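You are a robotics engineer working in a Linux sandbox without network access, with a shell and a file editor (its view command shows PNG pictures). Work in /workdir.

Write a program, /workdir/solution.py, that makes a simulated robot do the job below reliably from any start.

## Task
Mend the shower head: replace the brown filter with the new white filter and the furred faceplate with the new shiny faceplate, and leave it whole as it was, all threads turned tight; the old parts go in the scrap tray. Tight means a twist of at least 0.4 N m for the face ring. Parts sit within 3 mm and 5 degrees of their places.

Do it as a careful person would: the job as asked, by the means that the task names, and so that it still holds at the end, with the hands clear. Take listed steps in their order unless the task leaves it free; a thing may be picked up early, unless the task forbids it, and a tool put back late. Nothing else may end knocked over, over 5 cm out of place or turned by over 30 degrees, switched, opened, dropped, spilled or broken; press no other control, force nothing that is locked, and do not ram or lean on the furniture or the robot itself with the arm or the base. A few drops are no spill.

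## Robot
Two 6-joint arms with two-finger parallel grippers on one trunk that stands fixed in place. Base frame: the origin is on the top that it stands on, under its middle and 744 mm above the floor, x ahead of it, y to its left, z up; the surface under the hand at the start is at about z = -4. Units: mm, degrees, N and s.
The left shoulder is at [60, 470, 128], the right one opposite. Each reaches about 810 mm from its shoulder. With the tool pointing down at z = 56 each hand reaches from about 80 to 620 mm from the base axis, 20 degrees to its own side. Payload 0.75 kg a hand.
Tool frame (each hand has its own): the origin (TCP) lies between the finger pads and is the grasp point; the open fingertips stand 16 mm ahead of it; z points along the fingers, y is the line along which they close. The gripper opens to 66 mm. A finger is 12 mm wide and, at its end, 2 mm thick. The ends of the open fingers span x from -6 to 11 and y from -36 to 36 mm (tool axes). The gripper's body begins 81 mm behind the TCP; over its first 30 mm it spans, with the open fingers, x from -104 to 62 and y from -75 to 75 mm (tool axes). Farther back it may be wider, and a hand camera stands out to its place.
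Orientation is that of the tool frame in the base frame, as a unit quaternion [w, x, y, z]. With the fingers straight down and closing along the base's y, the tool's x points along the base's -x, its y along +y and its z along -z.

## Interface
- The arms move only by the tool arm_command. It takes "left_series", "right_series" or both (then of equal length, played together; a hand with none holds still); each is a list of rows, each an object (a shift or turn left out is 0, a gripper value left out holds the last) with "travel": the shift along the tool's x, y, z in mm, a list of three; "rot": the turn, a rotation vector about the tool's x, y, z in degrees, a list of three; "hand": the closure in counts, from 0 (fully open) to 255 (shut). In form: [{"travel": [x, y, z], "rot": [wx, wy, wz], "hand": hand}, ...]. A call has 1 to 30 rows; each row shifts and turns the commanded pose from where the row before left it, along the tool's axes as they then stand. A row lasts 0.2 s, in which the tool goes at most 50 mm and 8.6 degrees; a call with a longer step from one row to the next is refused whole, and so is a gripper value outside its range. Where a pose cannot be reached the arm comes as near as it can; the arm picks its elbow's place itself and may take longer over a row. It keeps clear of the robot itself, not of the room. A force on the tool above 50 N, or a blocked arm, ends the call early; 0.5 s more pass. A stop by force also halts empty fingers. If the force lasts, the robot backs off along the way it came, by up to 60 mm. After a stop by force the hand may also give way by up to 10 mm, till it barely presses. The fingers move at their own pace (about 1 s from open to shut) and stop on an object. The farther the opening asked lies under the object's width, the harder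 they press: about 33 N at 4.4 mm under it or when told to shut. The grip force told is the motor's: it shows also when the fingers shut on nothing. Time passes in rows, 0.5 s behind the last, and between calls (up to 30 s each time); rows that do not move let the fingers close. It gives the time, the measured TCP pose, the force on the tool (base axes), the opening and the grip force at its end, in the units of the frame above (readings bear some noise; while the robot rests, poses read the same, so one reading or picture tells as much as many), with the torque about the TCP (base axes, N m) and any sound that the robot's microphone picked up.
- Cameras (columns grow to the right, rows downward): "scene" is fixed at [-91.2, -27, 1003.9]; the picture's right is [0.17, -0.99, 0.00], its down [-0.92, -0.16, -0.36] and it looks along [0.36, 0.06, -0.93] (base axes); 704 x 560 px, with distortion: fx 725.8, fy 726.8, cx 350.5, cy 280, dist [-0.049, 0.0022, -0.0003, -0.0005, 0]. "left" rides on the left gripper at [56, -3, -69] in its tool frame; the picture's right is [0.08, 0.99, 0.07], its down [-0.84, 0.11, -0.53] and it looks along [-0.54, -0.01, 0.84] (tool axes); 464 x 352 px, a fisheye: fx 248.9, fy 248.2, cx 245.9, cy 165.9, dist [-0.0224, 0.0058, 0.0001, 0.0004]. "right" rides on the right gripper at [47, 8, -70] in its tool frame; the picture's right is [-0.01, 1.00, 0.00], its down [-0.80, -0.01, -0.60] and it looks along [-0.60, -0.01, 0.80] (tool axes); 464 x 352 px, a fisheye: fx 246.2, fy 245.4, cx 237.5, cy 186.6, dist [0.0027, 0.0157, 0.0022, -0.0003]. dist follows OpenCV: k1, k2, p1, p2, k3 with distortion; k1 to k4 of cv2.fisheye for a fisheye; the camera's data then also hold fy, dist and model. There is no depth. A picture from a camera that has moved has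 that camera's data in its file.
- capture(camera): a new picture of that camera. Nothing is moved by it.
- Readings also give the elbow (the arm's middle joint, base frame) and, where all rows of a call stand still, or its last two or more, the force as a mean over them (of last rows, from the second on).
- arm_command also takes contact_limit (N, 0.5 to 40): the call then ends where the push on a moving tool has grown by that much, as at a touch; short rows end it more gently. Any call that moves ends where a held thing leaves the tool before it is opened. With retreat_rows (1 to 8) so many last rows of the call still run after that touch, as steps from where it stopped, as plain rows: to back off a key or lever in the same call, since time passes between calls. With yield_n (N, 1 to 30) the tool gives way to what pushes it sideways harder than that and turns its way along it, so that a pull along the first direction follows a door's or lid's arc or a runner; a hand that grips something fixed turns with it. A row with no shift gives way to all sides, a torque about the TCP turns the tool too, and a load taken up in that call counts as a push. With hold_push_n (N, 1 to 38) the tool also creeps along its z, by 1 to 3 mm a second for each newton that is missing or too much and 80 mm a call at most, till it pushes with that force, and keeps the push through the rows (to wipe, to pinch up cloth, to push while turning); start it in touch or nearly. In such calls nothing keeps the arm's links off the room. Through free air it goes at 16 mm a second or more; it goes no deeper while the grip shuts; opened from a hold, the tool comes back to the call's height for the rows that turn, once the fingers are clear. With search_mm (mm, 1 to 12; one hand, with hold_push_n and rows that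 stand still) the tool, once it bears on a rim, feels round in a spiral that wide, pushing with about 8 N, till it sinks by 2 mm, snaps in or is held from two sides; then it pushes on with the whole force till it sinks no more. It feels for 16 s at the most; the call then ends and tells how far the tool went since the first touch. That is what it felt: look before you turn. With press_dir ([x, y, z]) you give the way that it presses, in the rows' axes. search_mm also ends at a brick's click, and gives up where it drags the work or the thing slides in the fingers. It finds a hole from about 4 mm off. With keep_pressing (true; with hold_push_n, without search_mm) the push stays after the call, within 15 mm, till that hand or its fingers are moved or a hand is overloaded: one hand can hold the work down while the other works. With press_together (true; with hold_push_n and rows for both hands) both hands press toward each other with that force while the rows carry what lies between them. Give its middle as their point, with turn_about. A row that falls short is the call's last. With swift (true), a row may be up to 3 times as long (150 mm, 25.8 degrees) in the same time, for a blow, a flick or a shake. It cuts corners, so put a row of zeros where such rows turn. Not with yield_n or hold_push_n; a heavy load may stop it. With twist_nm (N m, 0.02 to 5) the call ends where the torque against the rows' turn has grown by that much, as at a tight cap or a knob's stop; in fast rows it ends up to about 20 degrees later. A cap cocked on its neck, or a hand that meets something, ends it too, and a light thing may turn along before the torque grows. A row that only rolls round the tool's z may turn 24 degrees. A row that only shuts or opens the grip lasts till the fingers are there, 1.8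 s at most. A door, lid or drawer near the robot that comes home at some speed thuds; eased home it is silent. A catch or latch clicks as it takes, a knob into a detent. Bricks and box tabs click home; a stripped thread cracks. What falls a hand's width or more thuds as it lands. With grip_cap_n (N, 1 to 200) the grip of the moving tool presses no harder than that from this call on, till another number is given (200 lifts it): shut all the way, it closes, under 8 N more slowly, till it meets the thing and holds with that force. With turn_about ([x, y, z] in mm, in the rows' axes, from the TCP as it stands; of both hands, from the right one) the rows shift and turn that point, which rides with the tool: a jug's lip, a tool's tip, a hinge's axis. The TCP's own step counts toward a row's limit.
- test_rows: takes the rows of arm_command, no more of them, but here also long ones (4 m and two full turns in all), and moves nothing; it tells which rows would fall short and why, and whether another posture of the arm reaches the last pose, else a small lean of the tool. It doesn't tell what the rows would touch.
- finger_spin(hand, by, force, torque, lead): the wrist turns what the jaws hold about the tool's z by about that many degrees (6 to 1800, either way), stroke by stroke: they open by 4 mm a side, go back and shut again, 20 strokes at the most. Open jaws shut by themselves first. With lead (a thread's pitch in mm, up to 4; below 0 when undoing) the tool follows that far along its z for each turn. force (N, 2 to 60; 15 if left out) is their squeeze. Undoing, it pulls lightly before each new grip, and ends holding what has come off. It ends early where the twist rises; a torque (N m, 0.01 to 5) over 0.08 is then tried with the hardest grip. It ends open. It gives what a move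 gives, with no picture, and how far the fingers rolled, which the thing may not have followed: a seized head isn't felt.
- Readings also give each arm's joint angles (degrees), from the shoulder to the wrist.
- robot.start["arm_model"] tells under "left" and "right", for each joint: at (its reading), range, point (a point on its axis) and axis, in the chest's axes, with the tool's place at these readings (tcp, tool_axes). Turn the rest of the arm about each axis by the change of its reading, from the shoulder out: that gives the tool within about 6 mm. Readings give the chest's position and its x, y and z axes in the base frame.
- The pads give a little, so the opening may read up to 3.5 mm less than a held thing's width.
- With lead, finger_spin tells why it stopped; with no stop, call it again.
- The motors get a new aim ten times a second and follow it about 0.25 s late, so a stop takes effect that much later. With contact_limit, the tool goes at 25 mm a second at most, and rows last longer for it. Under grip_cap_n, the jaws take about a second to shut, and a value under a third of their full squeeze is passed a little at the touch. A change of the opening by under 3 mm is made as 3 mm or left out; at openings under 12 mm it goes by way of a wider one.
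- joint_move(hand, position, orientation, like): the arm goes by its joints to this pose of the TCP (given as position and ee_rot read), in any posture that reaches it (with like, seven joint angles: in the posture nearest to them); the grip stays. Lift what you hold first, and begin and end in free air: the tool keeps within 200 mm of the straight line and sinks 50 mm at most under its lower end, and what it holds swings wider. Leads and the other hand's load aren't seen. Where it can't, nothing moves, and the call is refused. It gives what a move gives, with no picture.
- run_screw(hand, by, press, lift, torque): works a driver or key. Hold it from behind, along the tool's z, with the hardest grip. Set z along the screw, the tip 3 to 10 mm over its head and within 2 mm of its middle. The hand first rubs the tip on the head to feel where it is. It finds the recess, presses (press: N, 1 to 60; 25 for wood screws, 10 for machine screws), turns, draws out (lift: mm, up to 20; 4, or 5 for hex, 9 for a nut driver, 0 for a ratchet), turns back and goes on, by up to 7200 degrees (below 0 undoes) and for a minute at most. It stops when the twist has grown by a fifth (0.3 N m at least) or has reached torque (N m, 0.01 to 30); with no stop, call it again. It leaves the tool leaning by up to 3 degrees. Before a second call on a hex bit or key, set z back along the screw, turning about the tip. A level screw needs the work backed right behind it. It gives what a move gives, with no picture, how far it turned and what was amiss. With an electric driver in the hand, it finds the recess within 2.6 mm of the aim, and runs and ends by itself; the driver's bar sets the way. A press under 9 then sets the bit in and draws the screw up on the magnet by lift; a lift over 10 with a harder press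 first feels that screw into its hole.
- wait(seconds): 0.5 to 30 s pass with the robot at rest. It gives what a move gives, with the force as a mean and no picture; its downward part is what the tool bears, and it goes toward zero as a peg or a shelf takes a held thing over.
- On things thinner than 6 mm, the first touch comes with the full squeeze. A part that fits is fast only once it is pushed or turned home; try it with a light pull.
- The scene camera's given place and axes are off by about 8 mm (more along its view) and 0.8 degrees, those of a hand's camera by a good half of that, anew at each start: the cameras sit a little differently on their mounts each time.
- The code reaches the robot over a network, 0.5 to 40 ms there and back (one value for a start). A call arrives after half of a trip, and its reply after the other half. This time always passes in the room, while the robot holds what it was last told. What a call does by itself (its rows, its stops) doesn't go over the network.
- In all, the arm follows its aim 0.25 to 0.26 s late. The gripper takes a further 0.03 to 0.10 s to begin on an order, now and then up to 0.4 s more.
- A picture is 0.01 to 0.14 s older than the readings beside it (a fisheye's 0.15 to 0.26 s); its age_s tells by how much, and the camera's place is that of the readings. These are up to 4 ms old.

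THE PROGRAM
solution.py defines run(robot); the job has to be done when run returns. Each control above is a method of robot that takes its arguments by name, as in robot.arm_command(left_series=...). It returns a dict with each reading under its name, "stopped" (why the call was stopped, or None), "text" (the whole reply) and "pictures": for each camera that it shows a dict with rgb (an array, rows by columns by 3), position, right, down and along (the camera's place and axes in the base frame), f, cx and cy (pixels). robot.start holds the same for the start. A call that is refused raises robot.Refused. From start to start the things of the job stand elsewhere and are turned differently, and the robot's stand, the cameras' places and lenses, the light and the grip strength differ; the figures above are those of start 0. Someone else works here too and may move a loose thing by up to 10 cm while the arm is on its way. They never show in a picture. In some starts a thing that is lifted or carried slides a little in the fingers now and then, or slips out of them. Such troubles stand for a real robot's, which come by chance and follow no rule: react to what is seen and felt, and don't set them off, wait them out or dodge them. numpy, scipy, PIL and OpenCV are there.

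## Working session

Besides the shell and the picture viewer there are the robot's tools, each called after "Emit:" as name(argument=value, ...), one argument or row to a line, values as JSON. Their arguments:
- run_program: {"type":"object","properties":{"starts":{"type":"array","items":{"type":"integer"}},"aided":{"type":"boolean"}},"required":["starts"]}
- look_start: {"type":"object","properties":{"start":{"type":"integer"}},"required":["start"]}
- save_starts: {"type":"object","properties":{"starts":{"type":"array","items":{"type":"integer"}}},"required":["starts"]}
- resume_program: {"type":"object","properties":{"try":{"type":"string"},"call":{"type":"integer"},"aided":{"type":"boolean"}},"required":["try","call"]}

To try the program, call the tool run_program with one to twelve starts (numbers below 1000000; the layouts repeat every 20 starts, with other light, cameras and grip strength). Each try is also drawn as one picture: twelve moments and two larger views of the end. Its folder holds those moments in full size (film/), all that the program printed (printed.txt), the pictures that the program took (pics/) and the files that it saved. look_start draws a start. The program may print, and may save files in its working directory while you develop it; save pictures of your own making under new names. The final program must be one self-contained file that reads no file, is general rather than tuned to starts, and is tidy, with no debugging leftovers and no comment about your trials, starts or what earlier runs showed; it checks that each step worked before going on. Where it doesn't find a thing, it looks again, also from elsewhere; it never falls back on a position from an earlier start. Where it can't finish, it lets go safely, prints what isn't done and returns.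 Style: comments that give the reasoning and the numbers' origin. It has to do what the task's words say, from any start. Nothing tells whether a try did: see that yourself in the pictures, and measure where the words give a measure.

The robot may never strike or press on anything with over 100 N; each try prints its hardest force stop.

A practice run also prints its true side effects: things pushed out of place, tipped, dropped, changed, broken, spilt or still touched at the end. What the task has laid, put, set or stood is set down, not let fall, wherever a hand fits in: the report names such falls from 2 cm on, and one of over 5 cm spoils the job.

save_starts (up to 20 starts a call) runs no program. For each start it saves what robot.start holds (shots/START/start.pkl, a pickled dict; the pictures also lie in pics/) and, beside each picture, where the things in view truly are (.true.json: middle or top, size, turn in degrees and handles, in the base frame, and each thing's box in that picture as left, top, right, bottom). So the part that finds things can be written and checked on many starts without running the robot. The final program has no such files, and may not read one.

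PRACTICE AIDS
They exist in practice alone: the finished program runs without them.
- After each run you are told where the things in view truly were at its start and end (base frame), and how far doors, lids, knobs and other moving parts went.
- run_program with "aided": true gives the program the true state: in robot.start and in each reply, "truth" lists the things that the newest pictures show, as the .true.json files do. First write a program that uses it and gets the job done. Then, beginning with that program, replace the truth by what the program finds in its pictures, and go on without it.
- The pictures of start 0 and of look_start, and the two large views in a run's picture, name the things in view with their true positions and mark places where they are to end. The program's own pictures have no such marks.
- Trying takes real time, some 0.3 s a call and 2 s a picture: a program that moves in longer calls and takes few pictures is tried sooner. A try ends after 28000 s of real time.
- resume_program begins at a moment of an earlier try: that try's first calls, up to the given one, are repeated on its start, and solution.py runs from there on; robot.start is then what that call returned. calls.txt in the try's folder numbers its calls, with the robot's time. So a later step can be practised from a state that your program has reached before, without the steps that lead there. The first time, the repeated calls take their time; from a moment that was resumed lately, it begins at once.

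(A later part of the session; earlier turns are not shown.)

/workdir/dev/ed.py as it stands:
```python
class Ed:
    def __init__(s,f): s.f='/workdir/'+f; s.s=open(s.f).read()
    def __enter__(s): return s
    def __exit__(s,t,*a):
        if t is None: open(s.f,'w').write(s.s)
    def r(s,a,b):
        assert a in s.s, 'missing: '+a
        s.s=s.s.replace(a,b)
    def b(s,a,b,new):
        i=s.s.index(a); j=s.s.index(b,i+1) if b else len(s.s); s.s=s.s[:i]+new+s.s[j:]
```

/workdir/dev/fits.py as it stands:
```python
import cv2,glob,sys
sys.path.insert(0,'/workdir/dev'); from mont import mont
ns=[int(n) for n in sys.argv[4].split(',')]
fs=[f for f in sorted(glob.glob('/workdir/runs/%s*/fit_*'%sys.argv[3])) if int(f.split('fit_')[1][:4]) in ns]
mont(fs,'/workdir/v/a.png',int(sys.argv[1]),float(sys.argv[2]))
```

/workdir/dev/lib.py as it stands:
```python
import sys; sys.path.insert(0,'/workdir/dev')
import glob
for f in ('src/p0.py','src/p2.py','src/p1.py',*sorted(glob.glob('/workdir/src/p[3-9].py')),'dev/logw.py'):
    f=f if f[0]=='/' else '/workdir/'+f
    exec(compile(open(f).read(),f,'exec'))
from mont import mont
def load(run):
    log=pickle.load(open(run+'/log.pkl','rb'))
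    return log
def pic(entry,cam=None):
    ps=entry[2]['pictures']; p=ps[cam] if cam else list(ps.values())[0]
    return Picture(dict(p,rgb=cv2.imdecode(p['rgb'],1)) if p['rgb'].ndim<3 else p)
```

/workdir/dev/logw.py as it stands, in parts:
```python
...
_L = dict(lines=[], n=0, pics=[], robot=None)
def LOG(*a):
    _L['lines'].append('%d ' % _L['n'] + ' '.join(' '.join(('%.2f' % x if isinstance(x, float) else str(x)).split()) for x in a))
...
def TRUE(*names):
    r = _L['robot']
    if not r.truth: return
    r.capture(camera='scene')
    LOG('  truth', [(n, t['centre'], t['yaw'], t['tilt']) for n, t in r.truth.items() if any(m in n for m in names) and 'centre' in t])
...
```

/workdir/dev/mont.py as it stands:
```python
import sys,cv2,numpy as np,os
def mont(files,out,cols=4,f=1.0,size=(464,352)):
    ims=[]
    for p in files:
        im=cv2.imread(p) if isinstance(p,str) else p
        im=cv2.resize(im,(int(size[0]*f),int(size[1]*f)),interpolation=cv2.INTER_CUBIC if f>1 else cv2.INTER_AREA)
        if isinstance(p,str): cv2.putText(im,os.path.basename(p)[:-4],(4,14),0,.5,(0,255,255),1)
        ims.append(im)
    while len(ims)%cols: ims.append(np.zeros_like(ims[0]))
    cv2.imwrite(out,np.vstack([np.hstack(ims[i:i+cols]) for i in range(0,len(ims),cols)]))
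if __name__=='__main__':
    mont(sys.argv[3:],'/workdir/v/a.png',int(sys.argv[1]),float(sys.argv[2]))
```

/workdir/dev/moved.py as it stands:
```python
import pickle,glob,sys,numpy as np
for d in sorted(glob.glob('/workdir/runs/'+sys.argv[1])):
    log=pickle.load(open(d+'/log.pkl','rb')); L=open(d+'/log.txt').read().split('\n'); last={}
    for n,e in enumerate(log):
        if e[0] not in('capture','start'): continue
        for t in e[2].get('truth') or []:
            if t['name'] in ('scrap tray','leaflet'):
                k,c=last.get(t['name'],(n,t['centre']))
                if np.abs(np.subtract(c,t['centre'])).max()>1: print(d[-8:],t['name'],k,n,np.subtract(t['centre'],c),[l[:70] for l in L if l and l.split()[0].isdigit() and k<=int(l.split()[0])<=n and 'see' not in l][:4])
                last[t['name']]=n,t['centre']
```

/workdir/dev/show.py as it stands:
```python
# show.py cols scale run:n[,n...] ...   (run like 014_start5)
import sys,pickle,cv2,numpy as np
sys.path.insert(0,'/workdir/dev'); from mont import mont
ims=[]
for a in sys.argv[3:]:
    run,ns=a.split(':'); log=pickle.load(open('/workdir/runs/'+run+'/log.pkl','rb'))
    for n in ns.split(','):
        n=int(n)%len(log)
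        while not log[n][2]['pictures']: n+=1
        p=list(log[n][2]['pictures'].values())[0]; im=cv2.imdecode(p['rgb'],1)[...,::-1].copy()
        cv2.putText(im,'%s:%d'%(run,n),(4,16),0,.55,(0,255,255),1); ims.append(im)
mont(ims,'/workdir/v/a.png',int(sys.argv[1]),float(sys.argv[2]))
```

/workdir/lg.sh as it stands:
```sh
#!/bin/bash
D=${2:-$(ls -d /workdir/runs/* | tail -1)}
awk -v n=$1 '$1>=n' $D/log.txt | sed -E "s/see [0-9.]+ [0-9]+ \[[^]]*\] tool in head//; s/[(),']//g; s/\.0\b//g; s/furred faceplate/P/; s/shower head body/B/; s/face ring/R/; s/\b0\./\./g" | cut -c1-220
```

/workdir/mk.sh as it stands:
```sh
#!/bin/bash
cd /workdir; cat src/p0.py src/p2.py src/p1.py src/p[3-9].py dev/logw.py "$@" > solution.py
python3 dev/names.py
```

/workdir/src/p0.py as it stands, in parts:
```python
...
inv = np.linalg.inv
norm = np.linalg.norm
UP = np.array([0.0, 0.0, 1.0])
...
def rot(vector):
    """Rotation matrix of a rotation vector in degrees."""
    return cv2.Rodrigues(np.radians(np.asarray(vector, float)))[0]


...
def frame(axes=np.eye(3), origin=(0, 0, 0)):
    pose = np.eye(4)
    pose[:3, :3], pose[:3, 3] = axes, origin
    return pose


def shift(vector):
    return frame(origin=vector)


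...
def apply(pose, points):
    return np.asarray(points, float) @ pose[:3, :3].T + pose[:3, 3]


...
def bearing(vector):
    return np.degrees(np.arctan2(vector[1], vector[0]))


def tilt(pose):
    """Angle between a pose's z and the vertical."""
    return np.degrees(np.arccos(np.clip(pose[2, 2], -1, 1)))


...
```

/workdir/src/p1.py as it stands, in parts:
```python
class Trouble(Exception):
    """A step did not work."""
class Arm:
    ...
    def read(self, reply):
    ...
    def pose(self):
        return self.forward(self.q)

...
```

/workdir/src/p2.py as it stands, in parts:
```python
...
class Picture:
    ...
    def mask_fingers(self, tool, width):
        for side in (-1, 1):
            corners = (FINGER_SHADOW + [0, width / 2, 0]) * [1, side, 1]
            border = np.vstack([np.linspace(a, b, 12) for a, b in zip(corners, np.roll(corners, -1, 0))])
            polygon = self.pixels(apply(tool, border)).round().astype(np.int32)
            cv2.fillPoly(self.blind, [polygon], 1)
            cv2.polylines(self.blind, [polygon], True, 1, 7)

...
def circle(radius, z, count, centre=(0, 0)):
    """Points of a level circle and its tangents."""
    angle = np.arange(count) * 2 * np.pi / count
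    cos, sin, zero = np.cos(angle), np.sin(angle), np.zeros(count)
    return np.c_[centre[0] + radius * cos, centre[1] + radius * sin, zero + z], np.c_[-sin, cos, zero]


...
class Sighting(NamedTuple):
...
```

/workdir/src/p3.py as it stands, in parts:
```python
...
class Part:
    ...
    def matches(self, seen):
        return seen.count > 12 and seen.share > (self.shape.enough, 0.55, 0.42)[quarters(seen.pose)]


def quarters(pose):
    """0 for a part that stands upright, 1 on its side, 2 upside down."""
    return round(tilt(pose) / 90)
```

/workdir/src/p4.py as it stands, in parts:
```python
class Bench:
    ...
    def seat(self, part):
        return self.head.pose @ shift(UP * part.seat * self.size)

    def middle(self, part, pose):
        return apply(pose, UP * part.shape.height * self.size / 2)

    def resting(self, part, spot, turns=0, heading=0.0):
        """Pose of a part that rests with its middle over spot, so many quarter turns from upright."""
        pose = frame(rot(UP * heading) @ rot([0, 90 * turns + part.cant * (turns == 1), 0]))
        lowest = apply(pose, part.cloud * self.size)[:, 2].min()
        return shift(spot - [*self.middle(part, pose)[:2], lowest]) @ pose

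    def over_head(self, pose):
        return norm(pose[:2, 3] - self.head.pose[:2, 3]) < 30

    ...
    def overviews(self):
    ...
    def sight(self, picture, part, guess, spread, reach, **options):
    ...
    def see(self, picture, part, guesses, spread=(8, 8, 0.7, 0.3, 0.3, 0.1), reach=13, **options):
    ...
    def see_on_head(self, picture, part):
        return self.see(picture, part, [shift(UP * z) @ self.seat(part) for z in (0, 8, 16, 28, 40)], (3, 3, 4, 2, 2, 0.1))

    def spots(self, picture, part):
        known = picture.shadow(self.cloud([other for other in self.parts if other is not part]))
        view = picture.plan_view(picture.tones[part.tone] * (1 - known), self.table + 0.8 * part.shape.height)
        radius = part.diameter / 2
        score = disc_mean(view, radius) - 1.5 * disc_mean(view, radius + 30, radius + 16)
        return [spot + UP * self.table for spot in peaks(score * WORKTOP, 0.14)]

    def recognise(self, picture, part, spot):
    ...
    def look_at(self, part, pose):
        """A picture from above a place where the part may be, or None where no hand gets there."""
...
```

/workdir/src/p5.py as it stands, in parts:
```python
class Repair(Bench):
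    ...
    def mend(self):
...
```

View /workdir/v/a.png

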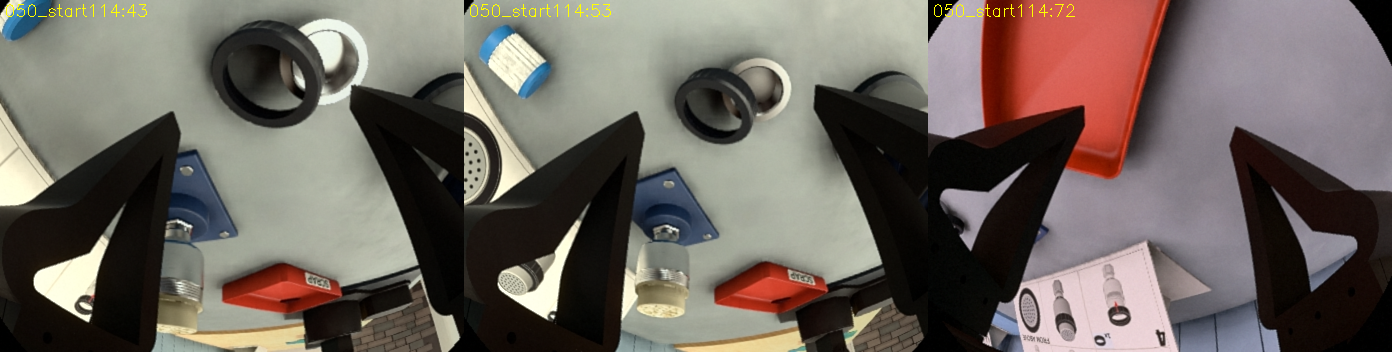

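```bash
cd /workdir && python3 - <<'E'
import sys; sys.path.insert(0,'dev')
from ed import Ed
with Ed('src/p4.py') as e:
    e.b("    def recognise","    def look_at",'''    def recognise(self, picture, part, spot):
        eye = picture.pose[:3, 3]
        ray = spot + UP * 0.8 * part.shape.height - eye
        upright, flipped = (self.resting(part, spot, turns) for turns in (0, 2))
        flat, leaning = (8, 8, 1.5, 0.7, 0.7, 0.1), (8, 8, 6, 15, 15, 0.1)
        guesses = [(upright, flat, 0), (flipped, flat, 0.03), (upright, leaning, 0.15), (flipped, leaning, 0.18)]
        for heading in range(0, 360, 20):
            lying = self.resting(part, spot, 1, heading)
            mark = apply(lying, UP * part.mark * self.size)
            guesses.append((shift(eye + ray * (mark[2] - eye[2]) / ray[2] - mark) @ lying, flat, 0.18))
        best, shares = (0.38, None), []
        for guess, spread, doubt in guesses:
            if best[0] < 0.95 - doubt:
                seen = self.sight(picture, part, guess, spread, 20)
                shares.append(seen.share)
                if part.matches(seen) and seen.share - doubt > best[0]:
                    best = seen.share - doubt, seen.pose
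        LOG('  recognised', part.name, np.array(shares[:4]), max(shares[4:], default=0), best[1] is not None and (self.middle(part, best[1]), round(tilt(best[1]))))
        return best[1]

''')
    e.b("                for spot in self.spots(picture, part) + [rough]","        raise Trouble(f\"the {part.name} is nowhere",'''                for spot in self.spots(picture, part) if picture else []:
                    if part.pose is None and norm(spot - rough) < 60:
                        part.pose = self.recognise(picture, part, spot)
                if picture and part.pose is None:
                    part.pose = self.see(picture, part, [shift(rough)], reach=20)
                if part.pose is not None:
                    return
''')
E
grep -h DROP runs/04[45]*/log.txt; cat > dev/t_rec.py <<'E'
import lib
from lib import *
import time,base64,zlib
class Fake: start=pickle.load(open('/workdir/runs/043_start114/log.pkl','rb'))[0][2]
st=pickle.loads(zlib.decompress(base64.b64decode(open('/workdir/runs/043_start114/state_117.b64').read())))
B=Repair(Fake); vars(B).update(st['bench'])
for p,dd in zip(B.parts,st['parts']): vars(p).update(dd)
for a,dd in zip(B.arms,st['arms']): vars(a).update(dd)
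def hand_pic(log,n):
    side=log[n][1]['camera']; arm=getattr(B,side); p=pic(log[n])
    k=n
    while side+'_position' not in log[k][2]: k-=1
    arm.read(log[k][2]); p.pose=arm.pose@arm.mount; p.mask_fingers(inv(arm.mount),arm.width); return p
for a in sys.argv[1:]:
    run,ns=a.split(':'); log=load('/workdir/runs/'+run)
    for n in map(int,ns.split(',')):
        while log[n][0]!='capture' or log[n][1]['camera']=='scene': n+=1
        p=hand_pic(log,n); tr={t['name']:t for t in log[n][2]['truth']}
        for part in (B.ring,B.new_plate,B.new_filter): part.pose=None
        for part in (B.ring,B.new_plate,B.new_filter):
            for s in B.spots(p,part):
                t0=time.time(); B.recognise(p,part,s); t=tr.get(part.name,{}); print(n,s[:2],lib._L['lines'][-1][13:],t.get('centre'),t.get('tilt'),'%.1fs'%(time.time()-t0))
E
cd dev; python3 t_rec.py 050_start114:53,72,142
```

```text
22 DROP shiny faceplate [-8. -4. 5.58] 180
50 DROP face ring [-24. -6. 3.58] 180
73 DROP white filter [ 7. -70. 11.58] 90
53 [135.  -67.5] face ring [0.31 0.26 0.51 0.51] 0.33 False [143.0, -73.0, 10.0] 26 2.2s
53 [ 245. -165.] shiny faceplate [0.42 0.49 0.42 0.51] 0.65 (array([ 245.25, -158.87, 12.76]), 102) [113.0, -76.0, 1.0] 180 2.7s
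53 [100.  -72.5] shiny faceplate [0.3 0.6 0.35 0.63] 0.56 (array([106.09, -72.37, 3.96]), 180) [113.0, -76.0, 1.0] 180 2.7s
53 [-27.5 292.5] shiny faceplate [0. 0.42 0. 0.77] 0.45 (array([-39.9 , 293.66, 6.04]), 160) [113.0, -76.0, 1.0] 180 2.0s
53 [ 22.5 290. ] shiny faceplate [0. 0.45 0. 0.76] 0.50 (array([ 27.49, 296.92, 5.08]), 159) [113.0, -76.0, 1.0] 180 1.9s
53 [ 235. -170.] white filter [0.15 0.14 0.22 0.14] 0.88 (array([ 257.27, -163.21, 6.49]), 94) [260.0, -167.0, 7.0] 90 1.2s
72 [ 15. 225.] face ring [0.47 0.3 0.71 0.21] 0.50 False [143.0, -73.0, 10.0] 26 1.4s
72 [227.5 295. ] face ring [0.12 0.07 0.09 0.05] 0.67 (array([219.59, 295.55, 20.03]), 89) [143.0, -73.0, 10.0] 26 1.7s
72 [487.5 162.5] shiny faceplate [0. 0.31 0. 0.75] 0.31 (array([498.6 , 162.31, -3.31]), 152) [113.0, -76.0, 1.0] 180 2.1s
72 [362.5 207.5] shiny faceplate [0.28 0.41 0.31 0.47] 0.67 (array([353.66, 202.96, 22.84]), 102) [113.0, -76.0, 1.0] 180 2.6s
72 [430. 200.] shiny faceplate [0. 0.32 0. 0.4 ] 0.53 False [113.0, -76.0, 1.0] 180 2.0s
72 [252.5 107.5] shiny faceplate [0. 0.52 0. 0.53] 0.92 (array([230.63, 112.19, 15.1 ]), 103) [113.0, -76.0, 1.0] 180 1.3s
142 [130. -70.] face ring [0.32 0.22 0.39 0.27] 0.36 False [143.0, -73.0, 10.0] 26 2.3s
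142 [ 15.  297.5] shiny faceplate [0. 0.45 0. 0.73] 0.47 (array([ 13.83, 303.6 , 3.87]), 158) [113.0, -76.0, 1.0] 180 2.0s
142 [100. -70.] shiny faceplate [0.27 0.58 0.3 0.63] 0.51 (array([105.77, -72.47, 3.82]), 180) [113.0, -76.0, 1.0] 180 2.5s
142 [197.5 170. ] shiny faceplate [0. 0.4 0. 0.49] 0.55 False [113.0, -76.0, 1.0] 180 1.9s
142 [292.5 -65. ] shiny faceplate [0.28 0.3 0.3 0.5 ] 0.29 False [113.0, -76.0, 1.0] 180 2.4s
```

```bash
cd /workdir && cat > dev/t_sp.py <<'E'
import lib
from lib import *
import time,base64,zlib
for d in sorted(glob.glob('/workdir/runs/04[0237]_*')):
    log=load(d)
    class Fake: start=log[0][2]
    for f in sorted(glob.glob(d+'/state_*.b64'),key=lambda f:int(f.split('state_')[1][:-4])):
        st=pickle.loads(zlib.decompress(base64.b64decode(open(f).read())))
        if st['step']!='fit the shiny faceplate': continue
        n=int(f.split('state_')[1][:-4])
        B=Repair(Fake); vars(B).update(st['bench'])
        for p,dd in zip(B.parts,st['parts']): vars(p).update(dd)
        n+=1
        while n<len(log) and not(log[n][0]=='capture' and log[n][1]['camera']=='scene'): n+=1
        if n==len(log): continue
        p=pic(log[n]); p.pose[:3,3]-=B.scene_error; tr={t['name']:t for t in log[n][2]['truth']}; o=[]
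        for part in (B.new_plate,B.ring):
            lib._L['dbg']=[]; sp=B.spots(p,part); c=tr.get(part.name,{}).get('centre',[0,0,0])
            o.append(' '.join('%.2f%s'%(s,'T' if norm(x[:2]-c[:2])<30 else '(%d,%d)'%tuple(x[:2])) for s,x in zip(lib._L['dbg'],sp)))
        print(d[-8:],' | '.join(o)); break
E
cd dev; python3 t_sp.py
```

```text
_start10 0.94T 0.37(400,-202) 0.31(137,352) 0.24(172,192) | 0.86T 0.61(382,450) 0.59(387,-457)
start100 0.99T 0.20(252,112) 0.19(85,-335) 0.17(135,-345) | 0.87T 0.62(37,-327) 0.34(-27,-310) 0.19(257,17)
start102 0.73T 0.27(347,137) 0.27(337,72) 0.24(470,165) | 0.90T 0.26(210,405) 0.18(257,445) 0.17(245,30)
start103 0.99T 0.33(362,437) 0.26(450,457) 0.25(277,2) | 0.69T 0.69(-25,-97) 0.60(-27,-152) 0.55(400,435)
start104 0.65T 0.42(32,335) 0.35(267,142) 0.34(335,-27) | 0.94T 0.46(200,-350) 0.29(382,-282) 0.25(237,-315)
start106 1.00T 0.32(455,-292) 0.30(297,-12) 0.28(20,347) | 0.79T 0.20(465,-325) 0.17(360,35)
start107 0.97T 0.23(220,-97) 0.22(460,-457) 0.21(232,197) | 0.93T 0.50(402,-442) 0.21(240,-75)
start108 1.00T 0.19(220,50) 0.17(142,355) 0.16(280,35) | 0.79T
start109 1.00T 0.28(362,-35) 0.26(422,-75) 0.23(262,-57) | 0.85T 0.19(342,-25)
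start111 0.82T 0.55(485,-162) 0.40(477,267) 0.37(357,212) | 0.89T 0.17(320,137) 0.15(255,47)
start101 0.93T 0.26(382,-400) 0.24(487,-392) 0.23(345,-250) | 0.88T 0.56(450,-387) 0.29(400,-390) 0.23(210,-107)
start102 0.73T 0.28(350,135) 0.28(337,67) 0.26(462,165) | 0.90T 0.27(210,402) 0.18(260,442) 0.17(245,22)
start104 0.66T 0.40(32,335) 0.36(262,142) 0.34(335,-27) | 0.95T 0.46(200,-350) 0.29(380,-282) 0.24(237,-315)
start105 0.97T 0.43(455,292) 0.33(375,282) 0.24(172,27) | 0.83T 0.19(235,15)
start112 0.75T 0.27(462,85) 0.25(315,277) 0.22(285,50) | 0.86T 0.26(487,220) 0.23(330,362) 0.20(392,247)
start113 0.99T 0.25(135,352) 0.24(2,347) 0.21(175,-67) | 0.82T 0.54(407,-452)
start114 0.99T 0.26(0,-342) 0.21(137,-345) 0.20(75,-345) | 0.77T
start116 0.55T 0.48(195,400) 0.35(75,312) 0.34(277,42) | 0.86T 0.49(320,302) 0.43(487,352) 0.40(202,372)
start117 0.98T 0.25(277,-50) 0.22(405,-457) 0.21(255,42) | 0.95T 0.42(440,-457)
start118 0.98T 0.32(77,-340) 0.31(127,-337) 0.26(187,-395) | 0.90T 0.59(390,397) 0.45(440,437) 0.25(235,-5)
start119 1.00T 0.31(385,452) 0.27(-25,-342) 0.23(85,-345) | 0.86T 0.78(372,430) 0.29(350,52) 0.18(300,50)
start114 1.00T 0.26(0,-342) 0.22(135,-345) 0.21(215,105) | 0.78T
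start115 1.00T 0.25(450,-227) 0.22(157,352) 0.21(422,137) | 0.88T 0.52(375,-442) 0.24(350,-75) 0.18(425,-457)
start116 0.54T 0.47(195,400) 0.35(72,312) 0.34(275,42) | 0.86T 0.49(317,302) 0.43(487,352) 0.42(202,370)
_start12 0.98T 0.32(162,347) 0.27(322,-60) 0.26(272,-87) | 0.92T 0.18(302,-60) 0.16(155,360) 0.15(60,-32)
7_start3 0.99T 0.19(315,-7) 0.19(412,50) 0.19(417,140) | 0.86T
```

```bash
cd /workdir && python3 - <<'E'
import sys; sys.path.insert(0,'dev')
from ed import Ed
with Ed('src/p4.py') as e:
    e.b("    def recognise","    def look_at",'''    def recognise(self, picture, part, spot):
        eye = picture.pose[:3, 3]
        ray = spot + UP * 0.8 * part.shape.height - eye
        flat, leaning = (8, 8, 1.5, 0.7, 0.7, 0.1), (8, 8, 4, 10, 10, 0.1)
        guesses = [(self.resting(part, spot, turns), flat, 0.015 * turns) for turns in (0, 2)]
        for pose, _, doubt in guesses[:2]:
            guesses += [(frame(rot(axis), spot + UP * 10) @ shift(-spot) @ pose, leaning, doubt + 0.15) for axis in circle(20, 0, 6)[0]]
        for heading in range(0, 360, 20):
            lying = self.resting(part, spot, 1, heading)
            mark = apply(lying, UP * part.mark * self.size)
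            guesses.append((shift(eye + ray * (mark[2] - eye[2]) / ray[2] - mark) @ lying, flat, 0.18))
        best, shares = Sighting(None, 0.38, 0), []
        for guess, spread, doubt in guesses:
            if best.share < 0.75:
                seen = self.sight(picture, part, guess, spread, 20)
                shares.append(seen.share)
                if part.matches(seen) and seen.count > 25 and seen.share - doubt > best.share:
                    best = seen._replace(share=seen.share - doubt)
        LOG('  recognised', part.name, np.array([max(shares[a:b], default=0) for a, b in ((0, 1), (1, 2), (2, 8), (8, 14), (14, 99))]), best.count, best.count and (self.middle(part, best.pose).round(), round(tilt(best.pose))))
        return best

''')
    e.r("def look_at(self, part, pose):","def look_at(self, part, pose, side=0):")
    e.r("for turn in sorted(range(-150, 151, 15), key=abs):","for turn in sorted(range(-150, 151, 15), key=lambda turn: abs(turn - side)):")
    e.b("    def find(self","    def note_tray",'''    def inspect(self, part, rough):
        earlier = []
        for side in (0, 90, -90):
            picture, seen = self.look_at(part, shift(rough), side), Sighting(None, 0, 0)
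            for spot in self.spots(picture, part) + [rough] if picture else []:
                if norm(spot - rough) < 60 and seen.share < 0.7:
                    seen = max(seen, self.recognise(picture, part, spot), key=lambda sighting: sighting.share)
            if seen.pose is None:
                break
            middle, axis = self.middle(part, seen.pose), seen.pose[:3, 2]
            if (seen.share > 0.7 and tilt(seen.pose) < 5
                    or any(norm(middle - place) < 8 and axis @ direction > 0.9 for place, direction in earlier)):
                return seen.pose
            earlier.append((middle, axis))
            rough = np.r_[middle[:2], self.table]
        return None

    def find(self, part):
        if part.pose is None:
            picture = self.look_at(part, self.seat(part))
            part.pose = picture and self.see_on_head(picture, part)
        if part.pose is not None:
            return
        for overview in self.overviews():
            for rough in self.spots(overview, part):
                LOG('candidate', part.name, rough)
                part.pose = self.inspect(part, rough)
                if part.pose is not None:
                    return
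        raise Trouble(f"the {part.name} is nowhere to be seen")

''')
E
cd dev; python3 t_rec.py 050_start114:11,53,59,72,142
```

```text
11 [ 212.5 -180. ] face ring [0.77 0. 0. 0. 0. ] 99 (array([ 209., -177., 2.]), 1) [215.0, -180.0, -1.0] 0 0.0s
11 [230. -40.] face ring [0.12 0.13 0.5 0.32 0.35] 0 0 [215.0, -180.0, -1.0] 0 3.5s
11 [ 255. -155.] shiny faceplate [0.38 0.43 0.42 0.5 0.62] 32 (array([ 247., -171., 21.]), 106) [112.0, -84.0, 1.0] 180 5.4s
11 [480. 410.] shiny faceplate [0. 0.24 0. 0.76 0.71] 92 (array([489., 408., 9.]), 117) [112.0, -84.0, 1.0] 180 3.1s
11 [452.5 367.5] shiny faceplate [0. 0.32 0. 0.74 0.73] 90 (array([463., 365., 9.]), 117) [112.0, -84.0, 1.0] 180 3.0s
11 [427.5 322.5] shiny faceplate [0. 0.28 0. 0.73 0.69] 88 (array([435., 320., 8.]), 117) [112.0, -84.0, 1.0] 180 3.0s
11 [ 242.5 -182.5] white filter [0.1 0. 0.26 0.24 0.88] 43 (array([ 257., -160., 5.]), 90) [260.0, -167.0, 7.0] 90 1.4s
53 [135.  -67.5] face ring [0.31 0.26 0.85 0.54 0.33] 111 (array([136., -70., 13.]), 27) [143.0, -73.0, 10.0] 26 3.2s
53 [ 245. -165.] shiny faceplate [0.42 0.49 0.45 0.52 0.65] 40 (array([ 245., -159., 13.]), 102) [113.0, -76.0, 1.0] 180 5.0s
53 [100.  -72.5] shiny faceplate [0.3 0.6 0.46 0.62 0.56] 62 (array([106., -72., 4.]), 180) [113.0, -76.0, 1.0] 180 4.7s
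53 [-27.5 292.5] shiny faceplate [0. 0.42 0. 0.79 0.45] 67 (array([-37., 286., 9.]), 160) [113.0, -76.0, 1.0] 180 2.8s
53 [ 22.5 290. ] shiny faceplate [0. 0.45 0. 0.78 0.5 ] 94 (array([ 30., 288., 8.]), 159) [113.0, -76.0, 1.0] 180 2.8s
53 [ 235. -170.] white filter [0.15 0.14 0.25 0.16 0.88] 53 (array([ 257., -163., 6.]), 94) [260.0, -167.0, 7.0] 90 1.5s
59 [132.5 -67.5] face ring [0.39 0.28 0.84 0.5 0.36] 109 (array([135., -70., 13.]), 27) [143.0, -73.0, 10.0] 26 2.9s
59 [205. -10.] face ring [0.19 0.17 0.3 0.25 0.36] 0 0 [143.0, -73.0, 10.0] 26 3.1s
59 [ 245. -165.] shiny faceplate [0.36 0.52 0.49 0.55 0.63] 58 (array([ 251., -157., 6.]), 180) [113.0, -76.0, 1.0] 180 5.0s
59 [-22.5 295. ] shiny faceplate [0. 0.46 0. 0.77 0.43] 72 (array([-28., 289., 8.]), 160) [113.0, -76.0, 1.0] 180 2.6s
59 [100.  -72.5] shiny faceplate [0.32 0.62 0.41 0.69 0.51] 64 (array([106., -73., 5.]), 180) [113.0, -76.0, 1.0] 180 4.9s
59 [475.  327.5] shiny faceplate [0. 0.48 0. 0.72 0.87] 80 (array([477., 314., 15.]), 111) [113.0, -76.0, 1.0] 180 2.4s
59 [ 235. -170.] white filter [0.14 0.12 0.2 0.14 0.92] 55 (array([ 257., -163., 6.]), 93) [260.0, -167.0, 7.0] 90 1.6s
72 [ 15. 225.] face ring [0.47 0.3 0.69 0.53 0.5 ] 0 0 [143.0, -73.0, 10.0] 26 2.4s
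72 [227.5 295. ] face ring [0.12 0.07 0.12 0.07 0.67] 40 (array([220., 296., 20.]), 89) [143.0, -73.0, 10.0] 26 2.6s
72 [487.5 162.5] shiny faceplate [0. 0.31 0. 0.79 0.31] 96 (array([482., 166., 4.]), 153) [113.0, -76.0, 1.0] 180 2.7s
72 [362.5 207.5] shiny faceplate [0.28 0.41 0.32 0.47 0.67] 44 (array([354., 203., 23.]), 102) [113.0, -76.0, 1.0] 180 4.0s
72 [430. 200.] shiny faceplate [0. 0.32 0. 0.62 0.53] 40 (array([428., 206., 9.]), 133) [113.0, -76.0, 1.0] 180 3.2s
72 [252.5 107.5] shiny faceplate [0. 0.52 0. 0.83 0.92] 0 0 [113.0, -76.0, 1.0] 180 1.9s
142 [130. -70.] face ring [0.32 0.22 0.85 0.52 0.36] 99 (array([136., -70., 12.]), 27) [143.0, -73.0, 10.0] 26 3.2s
142 [ 15.  297.5] shiny faceplate [0. 0.45 0.16 0.74 0.47] 90 (array([ 16., 295., 7.]), 158) [113.0, -76.0, 1.0] 180 3.6s
142 [100. -70.] shiny faceplate [0.27 0.58 0.31 0.66 0.51] 53 (array([106., -72., 4.]), 180) [113.0, -76.0, 1.0] 180 5.1s
142 [197.5 170. ] shiny faceplate [0. 0.4 0. 0.64 0.55] 76 (array([195., 191., 22.]), 147) [113.0, -76.0, 1.0] 180 2.9s
142 [292.5 -65. ] shiny faceplate [0.28 0.3 0.35 0.58 0.29] 66 (array([296., -68., 13.]), 151) [113.0, -76.0, 1.0] 180 5.0s
```

```bash
cd /workdir && python3 - <<'E'
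import sys; sys.path.insert(0,'dev')
from ed import Ed
with Ed('src/p4.py') as e:
    e.r("        if quarters(pose) == 1:\n            along","        if 10 < tilt(pose) < 170:\n            along")
with Ed('src/p5.py') as e:
    e.r("""        if not quarters(part.pose):
            return
        arm, spot, ahead""","""        if tilt(part.pose) < 10 or self.over_head(part.pose):
            return
        arm, spot, ahead""")
    e.r("""        turns = quarters(part.pose)
        heading = bearing(part.pose[:3, 2]) if""","""        turns = quarters(part.pose)
        if not turns:
            return
        heading = bearing(part.pose[:3, 2]) if""")
    e.r("""        picture = self.look_at(part, part.pose)
        part.pose = picture and self.recognise(picture, part, part.pose[:3, 3])
""","""        spot, part.pose = part.pose[:3, 3], None
        part.pose = self.inspect(part, spot)
""")
E
cat > dev/e14.py <<'E'
def main(robot):
    rng = np.random.default_rng(int(abs(robot.start['left_position'][0]) * 10 + abs(robot.start['pictures']['scene']['f']) * 100) + SEED)
    B = Repair(robot)
    names = [p.name for p in B.parts[1:]] + ['face ring2']
    due = {names[i]: int(rng.integers(1, 5)) for i in rng.choice(6, 3, replace=False)}; LOG('DROPS', due)
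    play = Arm.play
    def dropping(self, poses, opening=None, rest=2, **options):
        if self.load and len(poses) > 2 and 'twist_nm' not in options and norm(poses[-1][:3, 3] - self.command[:3, 3]) > 12:
            key = self.load.name + ('2' if self.load is B.ring and B.new_plate.pose is not None and B.over_head(B.new_plate.pose) else '')
            if key in due:
                due[key] -= 1
                if due[key] == 0:
                    k = int(rng.integers(1, len(poses))); load, self.load = self.load, None
                    play(self, poses[:k], rest=0); play(self, [], opening=66, rest=3); self.load = load
                    play(self, [], opening=0, rest=8) if (self.pose @ load.in_hand)[2, 3] > B.table + 40 and not B.over_head(self.pose) and False else None
                    LOG('DROP', key, self.pose[:3, 3]); TRUE(load.name); self.load = None
                    raise Trouble('dropped')
        return play(self, poses, opening, rest, **options)
    Arm.play = dropping
    B.mend(); LOG('END'); TRUE('')
E
echo "SEED=0" > /tmp/seed.py; ./mk.sh /tmp/seed.py dev/e14.py
```

```text
undefined STATE restore
undefined START Fake
```

Emit:
run_program(
  starts=[0,1,2,4],
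  aided=true,
)

```text
start 0: the program ran to its end; ended at 2275 s after 994 calls; force stops 1, the hardest at 63 N; side effects: sh body tipped; picture: runs/051_start0/film.png
truly, at the start (base frame, mm): white filter middle [301.0, -115.0, 22.0], turned -47.0 degrees; shiny faceplate middle [103.0, -8.0, 6.0], turned 15.0 degrees; face ring middle [278.0, 55.0, 85.0], turned -96.0 degrees; furred faceplate middle [278.0, 55.0, 96.0], turned -96.0 degrees; scrap top [134.0, 196.0, 0.0], turned -113.0 degrees; leaflet middle [515.0, -61.0, 124.0], turned -92.0 degrees; shower head body middle [278.0, 55.0, 45.0], turned -96.0 degrees; scrap tray middle [134.0, 196.0, 10.0], turned -113.0 degrees
truly, at the end (base frame, mm): shiny faceplate middle [221.0, 163.0, 24.0], turned -121.0 degrees; face ring middle [229.0, 158.0, 24.0], turned 50.0 degrees; brown filter middle [116.0, 162.0, 17.0], turned 67.0 degrees; furred faceplate middle [148.0, 227.0, 10.0], turned -142.0 degrees; scrap top [132.0, 194.0, 0.0], turned -113.0 degrees; shower head body middle [269.0, 132.0, 20.0], turned -120.0 degrees; scrap tray middle [132.0, 194.0, 10.0], turned -113.0 degrees; leaflet middle [515.0, -61.0, 124.0], turned -92.0 degrees
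Could not scrap the brown filter: dropped
Could not fit the shiny faceplate: dropped
Could not screw the face ring tight: dropped
Could not screw the face ring tight: the face ring is not where it was
Could not screw the face ring tight: the face ring is not where it was
Could not screw the face ring tight: stopped in row 12 (left hand): the force on the tool passed its limit at 63 N (the readings are from after the stop); the commanded pose is now the measured one
Could not screw the face ring tight: the fingers missed the face ring
Not done: screw the face ring tight; take the hands away

start 1: the program ran to its end; ended at 1124 s after 534 calls; force stops 0; side effects: sh filter old was dropped, not set down; picture: runs/051_start1/film.png
truly, at the start (base frame, mm): white filter middle [258.0, -183.0, 16.0], turned -73.0 degrees; shiny faceplate middle [276.0, -79.0, 0.0], turned 134.0 degrees; face ring middle [183.0, -72.0, 76.0], turned -86.0 degrees; furred faceplate middle [183.0, -72.0, 86.0], turned -86.0 degrees; scrap top [216.0, 146.0, -5.0], turned -90.0 degrees; leaflet middle [435.0, -48.0, 123.0], turned -90.0 degrees; shower head body middle [183.0, -72.0, 38.0], turned -86.0 degrees; scrap tray middle [216.0, 146.0, 6.0], turned -90.0 degrees
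truly, at the end (base frame, mm): shiny faceplate middle [183.0, -72.0, 86.0], turned 60.0 degrees; face ring middle [183.0, -72.0, 76.0], turned -133.0 degrees; brown filter middle [251.0, 101.0, 11.0], turned -95.0 degrees; furred faceplate middle [218.0, 179.0, 4.0], turned -92.0 degrees; scrap top [216.0, 145.0, -5.0], turned -90.0 degrees; scrap tray middle [216.0, 145.0, 6.0], turned -90.0 degrees; shower head body middle [183.0, -72.0, 38.0], turned -89.0 degrees; leaflet middle [435.0, -48.0, 123.0], turned -90.0 degrees
Could not scrap the brown filter: dropped
Could not fit the white filter: dropped
Could not screw the face ring tight: dropped
The shower head is mended.

start 2: the program ran to its end; ended at 1160 s after 604 calls; force stops 0; side effects: none; picture: runs/051_start2/film.png
truly, at the start (base frame, mm): white filter middle [226.0, -263.0, 18.0], turned 164.0 degrees; shiny faceplate middle [170.0, -346.0, 2.0], turned 48.0 degrees; face ring middle [223.0, -14.0, 81.0], turned -87.0 degrees; furred faceplate middle [223.0, -14.0, 91.0], turned -87.0 degrees; scrap top [75.0, 242.0, -4.0], turned -102.0 degrees; shower head body middle [223.0, -14.0, 41.0], turned -87.0 degrees; leaflet middle [428.0, -43.0, 124.0], turned -99.0 degrees; scrap tray middle [75.0, 242.0, 6.0], turned -102.0 degrees
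truly, at the end (base frame, mm): shiny faceplate middle [222.0, -14.0, 91.0], turned 32.0 degrees; face ring middle [223.0, -14.0, 81.0], turned 157.0 degrees; brown filter middle [67.0, 201.0, 22.0], turned -106.0 degrees; furred faceplate middle [83.0, 278.0, 6.0], turned -95.0 degrees; scrap top [75.0, 242.0, -4.0], turned -102.0 degrees; scrap tray middle [75.0, 242.0, 6.0], turned -102.0 degrees; leaflet middle [428.0, -43.0, 124.0], turned -99.0 degrees; shower head body middle [223.0, -14.0, 41.0], turned -90.0 degrees
Could not fit the white filter: dropped
Could not fit the white filter: the right arm fell short of its way
Could not fit the shiny faceplate: dropped
Could not screw the face ring tight: dropped
The shower head is mended.

start 4: the program ran to its end; ended at 424 s after 214 calls; force stops 0; side effects: sh face old was dropped, not set down; picture: runs/051_start4/film.png
truly, at the start (base frame, mm): white filter middle [326.0, -212.0, 17.0], turned -136.0 degrees; shiny faceplate middle [241.0, 31.0, 1.0], turned 150.0 degrees; face ring middle [348.0, 50.0, 80.0], turned -87.0 degrees; furred faceplate middle [348.0, 50.0, 91.0], turned -87.0 degrees; scrap top [228.0, 256.0, -4.0], turned -70.0 degrees; shower head body middle [348.0, 50.0, 40.0], turned -87.0 degrees; scrap tray middle [228.0, 256.0, 6.0], turned -70.0 degrees; leaflet middle [583.0, 70.0, 134.0], turned -88.0 degrees
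truly, at the end (base frame, mm): white filter middle [326.0, -212.0, 17.0], turned -136.0 degrees; shiny faceplate middle [237.0, 30.0, 1.0], turned 150.0 degrees; face ring middle [144.0, 82.0, -1.0], turned -75.0 degrees; brown filter middle [348.0, 50.0, 69.0], turned -84.0 degrees; furred faceplate middle [283.0, 33.0, 1.0], turned -54.0 degrees; scrap top [218.0, 281.0, -4.0], turned -70.0 degrees; scrap tray middle [218.0, 281.0, 6.0], turned -70.0 degrees; shower head body middle [348.0, 50.0, 40.0], turned -84.0 degrees
Could not scrap the furred faceplate: dropped
Could not scrap the furred faceplate: the furred faceplate is not where it was
Could not scrap the furred faceplate: the furred faceplate is not where it was
Could not scrap the furred faceplate: the furred faceplate is not where it was
Could not scrap the furred faceplate: the furred faceplate is not where it was
Not done: scrap the furred faceplate; scrap the brown filter; fit the white filter; fit the shiny faceplate; screw the face ring tight; take the hands away
```

```bash
cd /workdir && cat > dr.sh <<'E'
#!/bin/bash
for d in /workdir/runs/$1*; do echo "== ${d##*/}"; /workdir/lg.sh 0 $d | grep -A1 -E "DROP " | grep -v '^--' | cut -c1-70 | paste - -; /workdir/lg.sh 0 $d | grep -E "TROUBLE|Traceback|tipping" | grep -v "TROUBLE dropped" | cut -c1-120; done
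E
chmod +x dr.sh; ./dr.sh 051
```

```text
== 051_start0
200 DROP brown filter [121.09 162.31 191.87]	201 truth [brown filter [88 166 17] -105 90]
348 DROP shiny faceplate [109. -10.51 22.64]	349 truth [shiny faceplate [105 -10 6] 15 0]
413 DROP R2 [280.03 61.6 153.98]	414 truth [R [280 60 99] -84 29]
432 TROUBLE the R is not where it was
779 TROUBLE the R is not where it was
936 TROUBLE stopped in row 12 left hand: the force on the tool passed its limit at 63 N the readings are from after the 
982 TROUBLE the fingers missed the R
== 051_start1
187 DROP brown filter [216.77 117.51 172.76]	188 truth [brown filter [251 101 11] -95 90]
263 DROP white filter [ 262.66 -179.33 45.81]	264 truth [white filter [259 -181 16] -71 0]
396 DROP R2 [ 99.07 -180.99 21.69]	397 truth [R [98 -180 -2] -38 0]
== 051_start2
217 DROP white filter [ 227.03 -262.64 84.98]	218 truth [white filter [256 -289 9] -131 90]
390 DROP shiny faceplate [ 169.18 -343.87 143.28]	391 truth [shiny faceplate [145 -341 2] 50 0]
452 DROP R2 [ 199.38 -158.98 142.09]	453 truth [R [230 -203 0] 2 0]
245 tipping place right [ 360. -360. -10.07] 20.18
282 TROUBLE the right arm fell short of its way
== 051_start4
146 DROP P [333.48 80.7 162.02]	147 truth [P [283 33 1] -57 179]
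163 TROUBLE the P is not where it was
176 TROUBLE the P is not where it was
188 TROUBLE the P is not where it was
204 TROUBLE the P is not where it was
```

```bash
cd /workdir && python3 dev/moved.py '051*' | cut -c1-200; ./lg.sh 125 runs/051_start4 | head -32 | cut -c1-130; python3 dev/fits.py 3 1 051_start4 161,163,174,176,188,204
```

```text
1_start0 scrap tray 185 201 [-2. -1.  0.] ['188 closed brown filter -1.34', '189 pull 8 [-0.22 1.88 -1.77] -6.43 [-0.68 0.6 -1.57]', '190 pull 16 [-0.29 1.98 2.54] -7.79 [-0.78 0.7 -1.47]', '191 pull 
1_start4 scrap tray 139 147 [-10.  25.   0.] ['142 closed furred faceplate -0.62', "146 ! arm_command 325.70 {'heard': 'thud'}", '146 DROP furred faceplate [333.48 80.7 162.02]', "147 truth [('furred 
125 see R .83 96 [ .01 .01 -. .04 .03 -. ]
128 down R 1 [ .27 -1.58 1.53] [-.08 -1.27 6.89]
132 see R .80 105 [ .49 -1.91 1.08 .19 .07 . ]
132 STEP scrap the P
132 plan P 8.34 left .00
135 see P .88 46 [ .27 -.05 -. .01 -. -. ]
137 see P .97 33 [-.08 .17 -.02 .02 -.03 . ]
139 see P .97 34 [-.05 -.02 -.12 -. -. . ]
142 closed P -.62
146 ! arm_command 325.70 {heard: thud}
146 DROP P [333.48 80.7 162.02]
147 truth [P [283 33 1] -57 179]
147 TROUBLE dropped
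148 truth [white filter [326 -212 17] -136 0 shiny faceplate [237 30 1] 150 0 R [144 82 -1] -75 0 P [283 33 1] -55 180 B [348 50 4
155 STEP scrap the P
158 see P .57 21 [-1.29 2.01 -6.51 -.24 -.05 . ]
158 plan P 8.34 left .00
159 see P .91 20 [-.2 -.02 .02 -. -. . ]
161 see P .88 15 [-.17 .27 .05 -. . -. ]
163 unseen P .46
163 TROUBLE the P is not where it was
164 truth [white filter [326 -212 17] -136 0 shiny faceplate [237 30 1] 150 0 R [144 82 -1] -75 0 P [283 33 1] -54 180 B [348 50 4
172 STEP scrap the P
175 see P .59 22 [-1.3 2.09 -6.32 .05 -.39 . ]
175 plan P 8.34 left .00
176 unseen P .50
176 TROUBLE the P is not where it was
177 truth [white filter [326 -212 17] -136 0 shiny faceplate [237 30 1] 150 0 R [144 82 -1] -75 0 P [283 33 1] -54 180 B [348 50 4
184 STEP scrap the P
187 see P .57 16 [-1.17 1.34 -7.77 -.44 .09 . ]
187 plan P 8.34 left .00
188 unseen P .79
```

View /workdir/v/a.png

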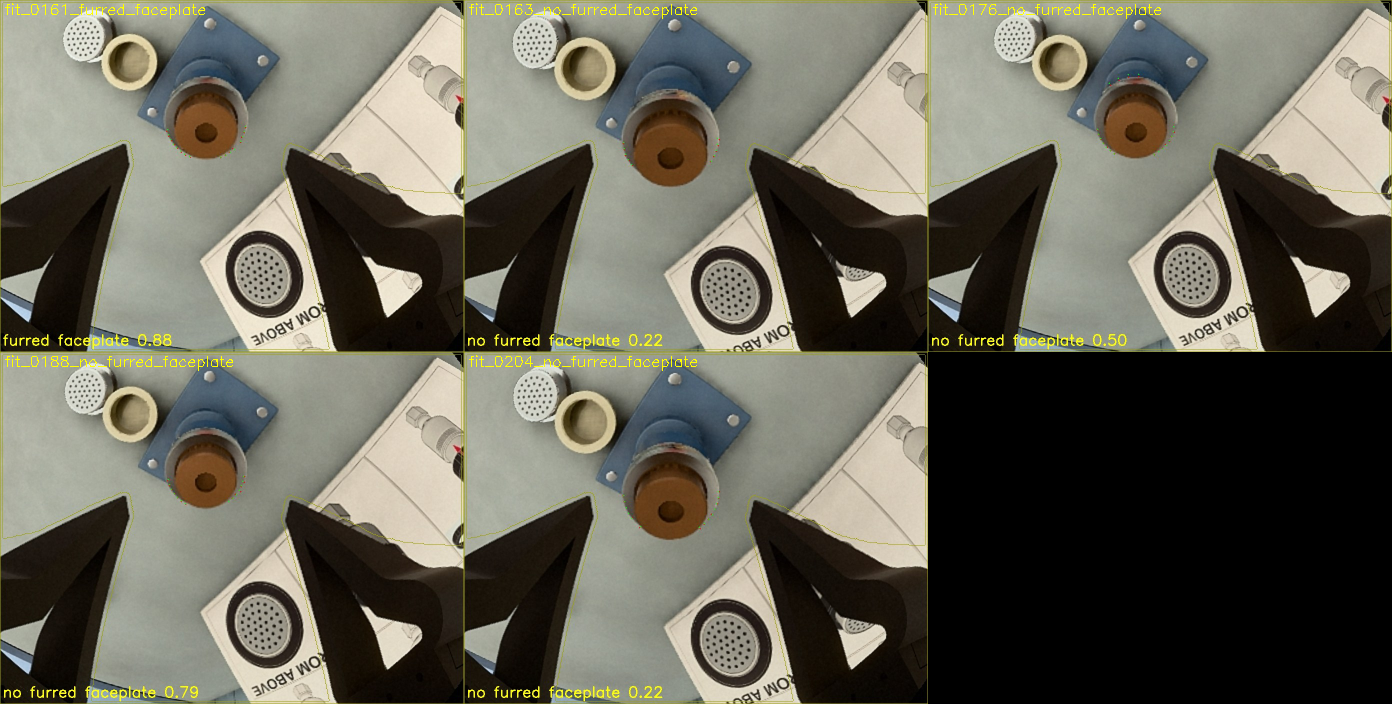

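```bash
cd /workdir && ./lg.sh 413 runs/051_start0 | grep -vE "truth|candidate|recognised.* 0 0$" | head -40 | cut -c1-130; python3 dev/show.py 3 1 051_start0:425,430,432,930,934,937
```

```text
413 DROP R2 [280.03 61.6 153.98]
414 TROUBLE dropped
422 STEP screw the R tight
425 see R .65 42 [ 3.46 3.92 3.96 1.71 -1.33 -. ]
425 SITS R [3.46 3.92 3.96] 2.17 15
428 see R .45 21 [-3.06 .81 -.29 -.01 .02 . ]
430 see R .44 21 [ .33 -.42 -.58 -.03 .01 -. ]
432 unseen R .38
432 TROUBLE the R is not where it was
442 STEP screw the R tight
445 see R .64 43 [ 3.28 3.96 4.63 1.37 -.5 . ]
445 SITS R [3.28 3.96 4.63] 1.46 15
448 see R .49 23 [-3.03 .68 -.13 -.02 .02 . ]
450 see R .45 35 [-1.26 6.36 .1 .02 -. . ]
452 see R .42 24 [ 1.1 -8.78 .01 -.02 -. -. ]
459 closed R -.12
464 screw 4.46 .18
470 see R .42 20 [-.22 2.36 -.24 .23 -.44 . ]
476 closed R .48
481 screw 3.45 .14
487 unseen R .36
490 closed R -.32
495 screw 2.57 .14
501 unseen R .28
505 closed R -.72
510 screw 1.31 .17
516 unseen R .15
522 closed R -.12
527 screw 1.11 .09
533 unseen R .12
537 closed R -1.12
542 screw .39 .10
548 unseen R .16
556 closed R -.82
561 screw .31 .10
567 unseen R .28
572 closed R -1.62
574 ! arm_command 1307.50 {stopped: stopped in row 8 left hand: the torque grew by the amount asked; the commanded pose is now the
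579 unseen R .37
585 closed R -.72
```

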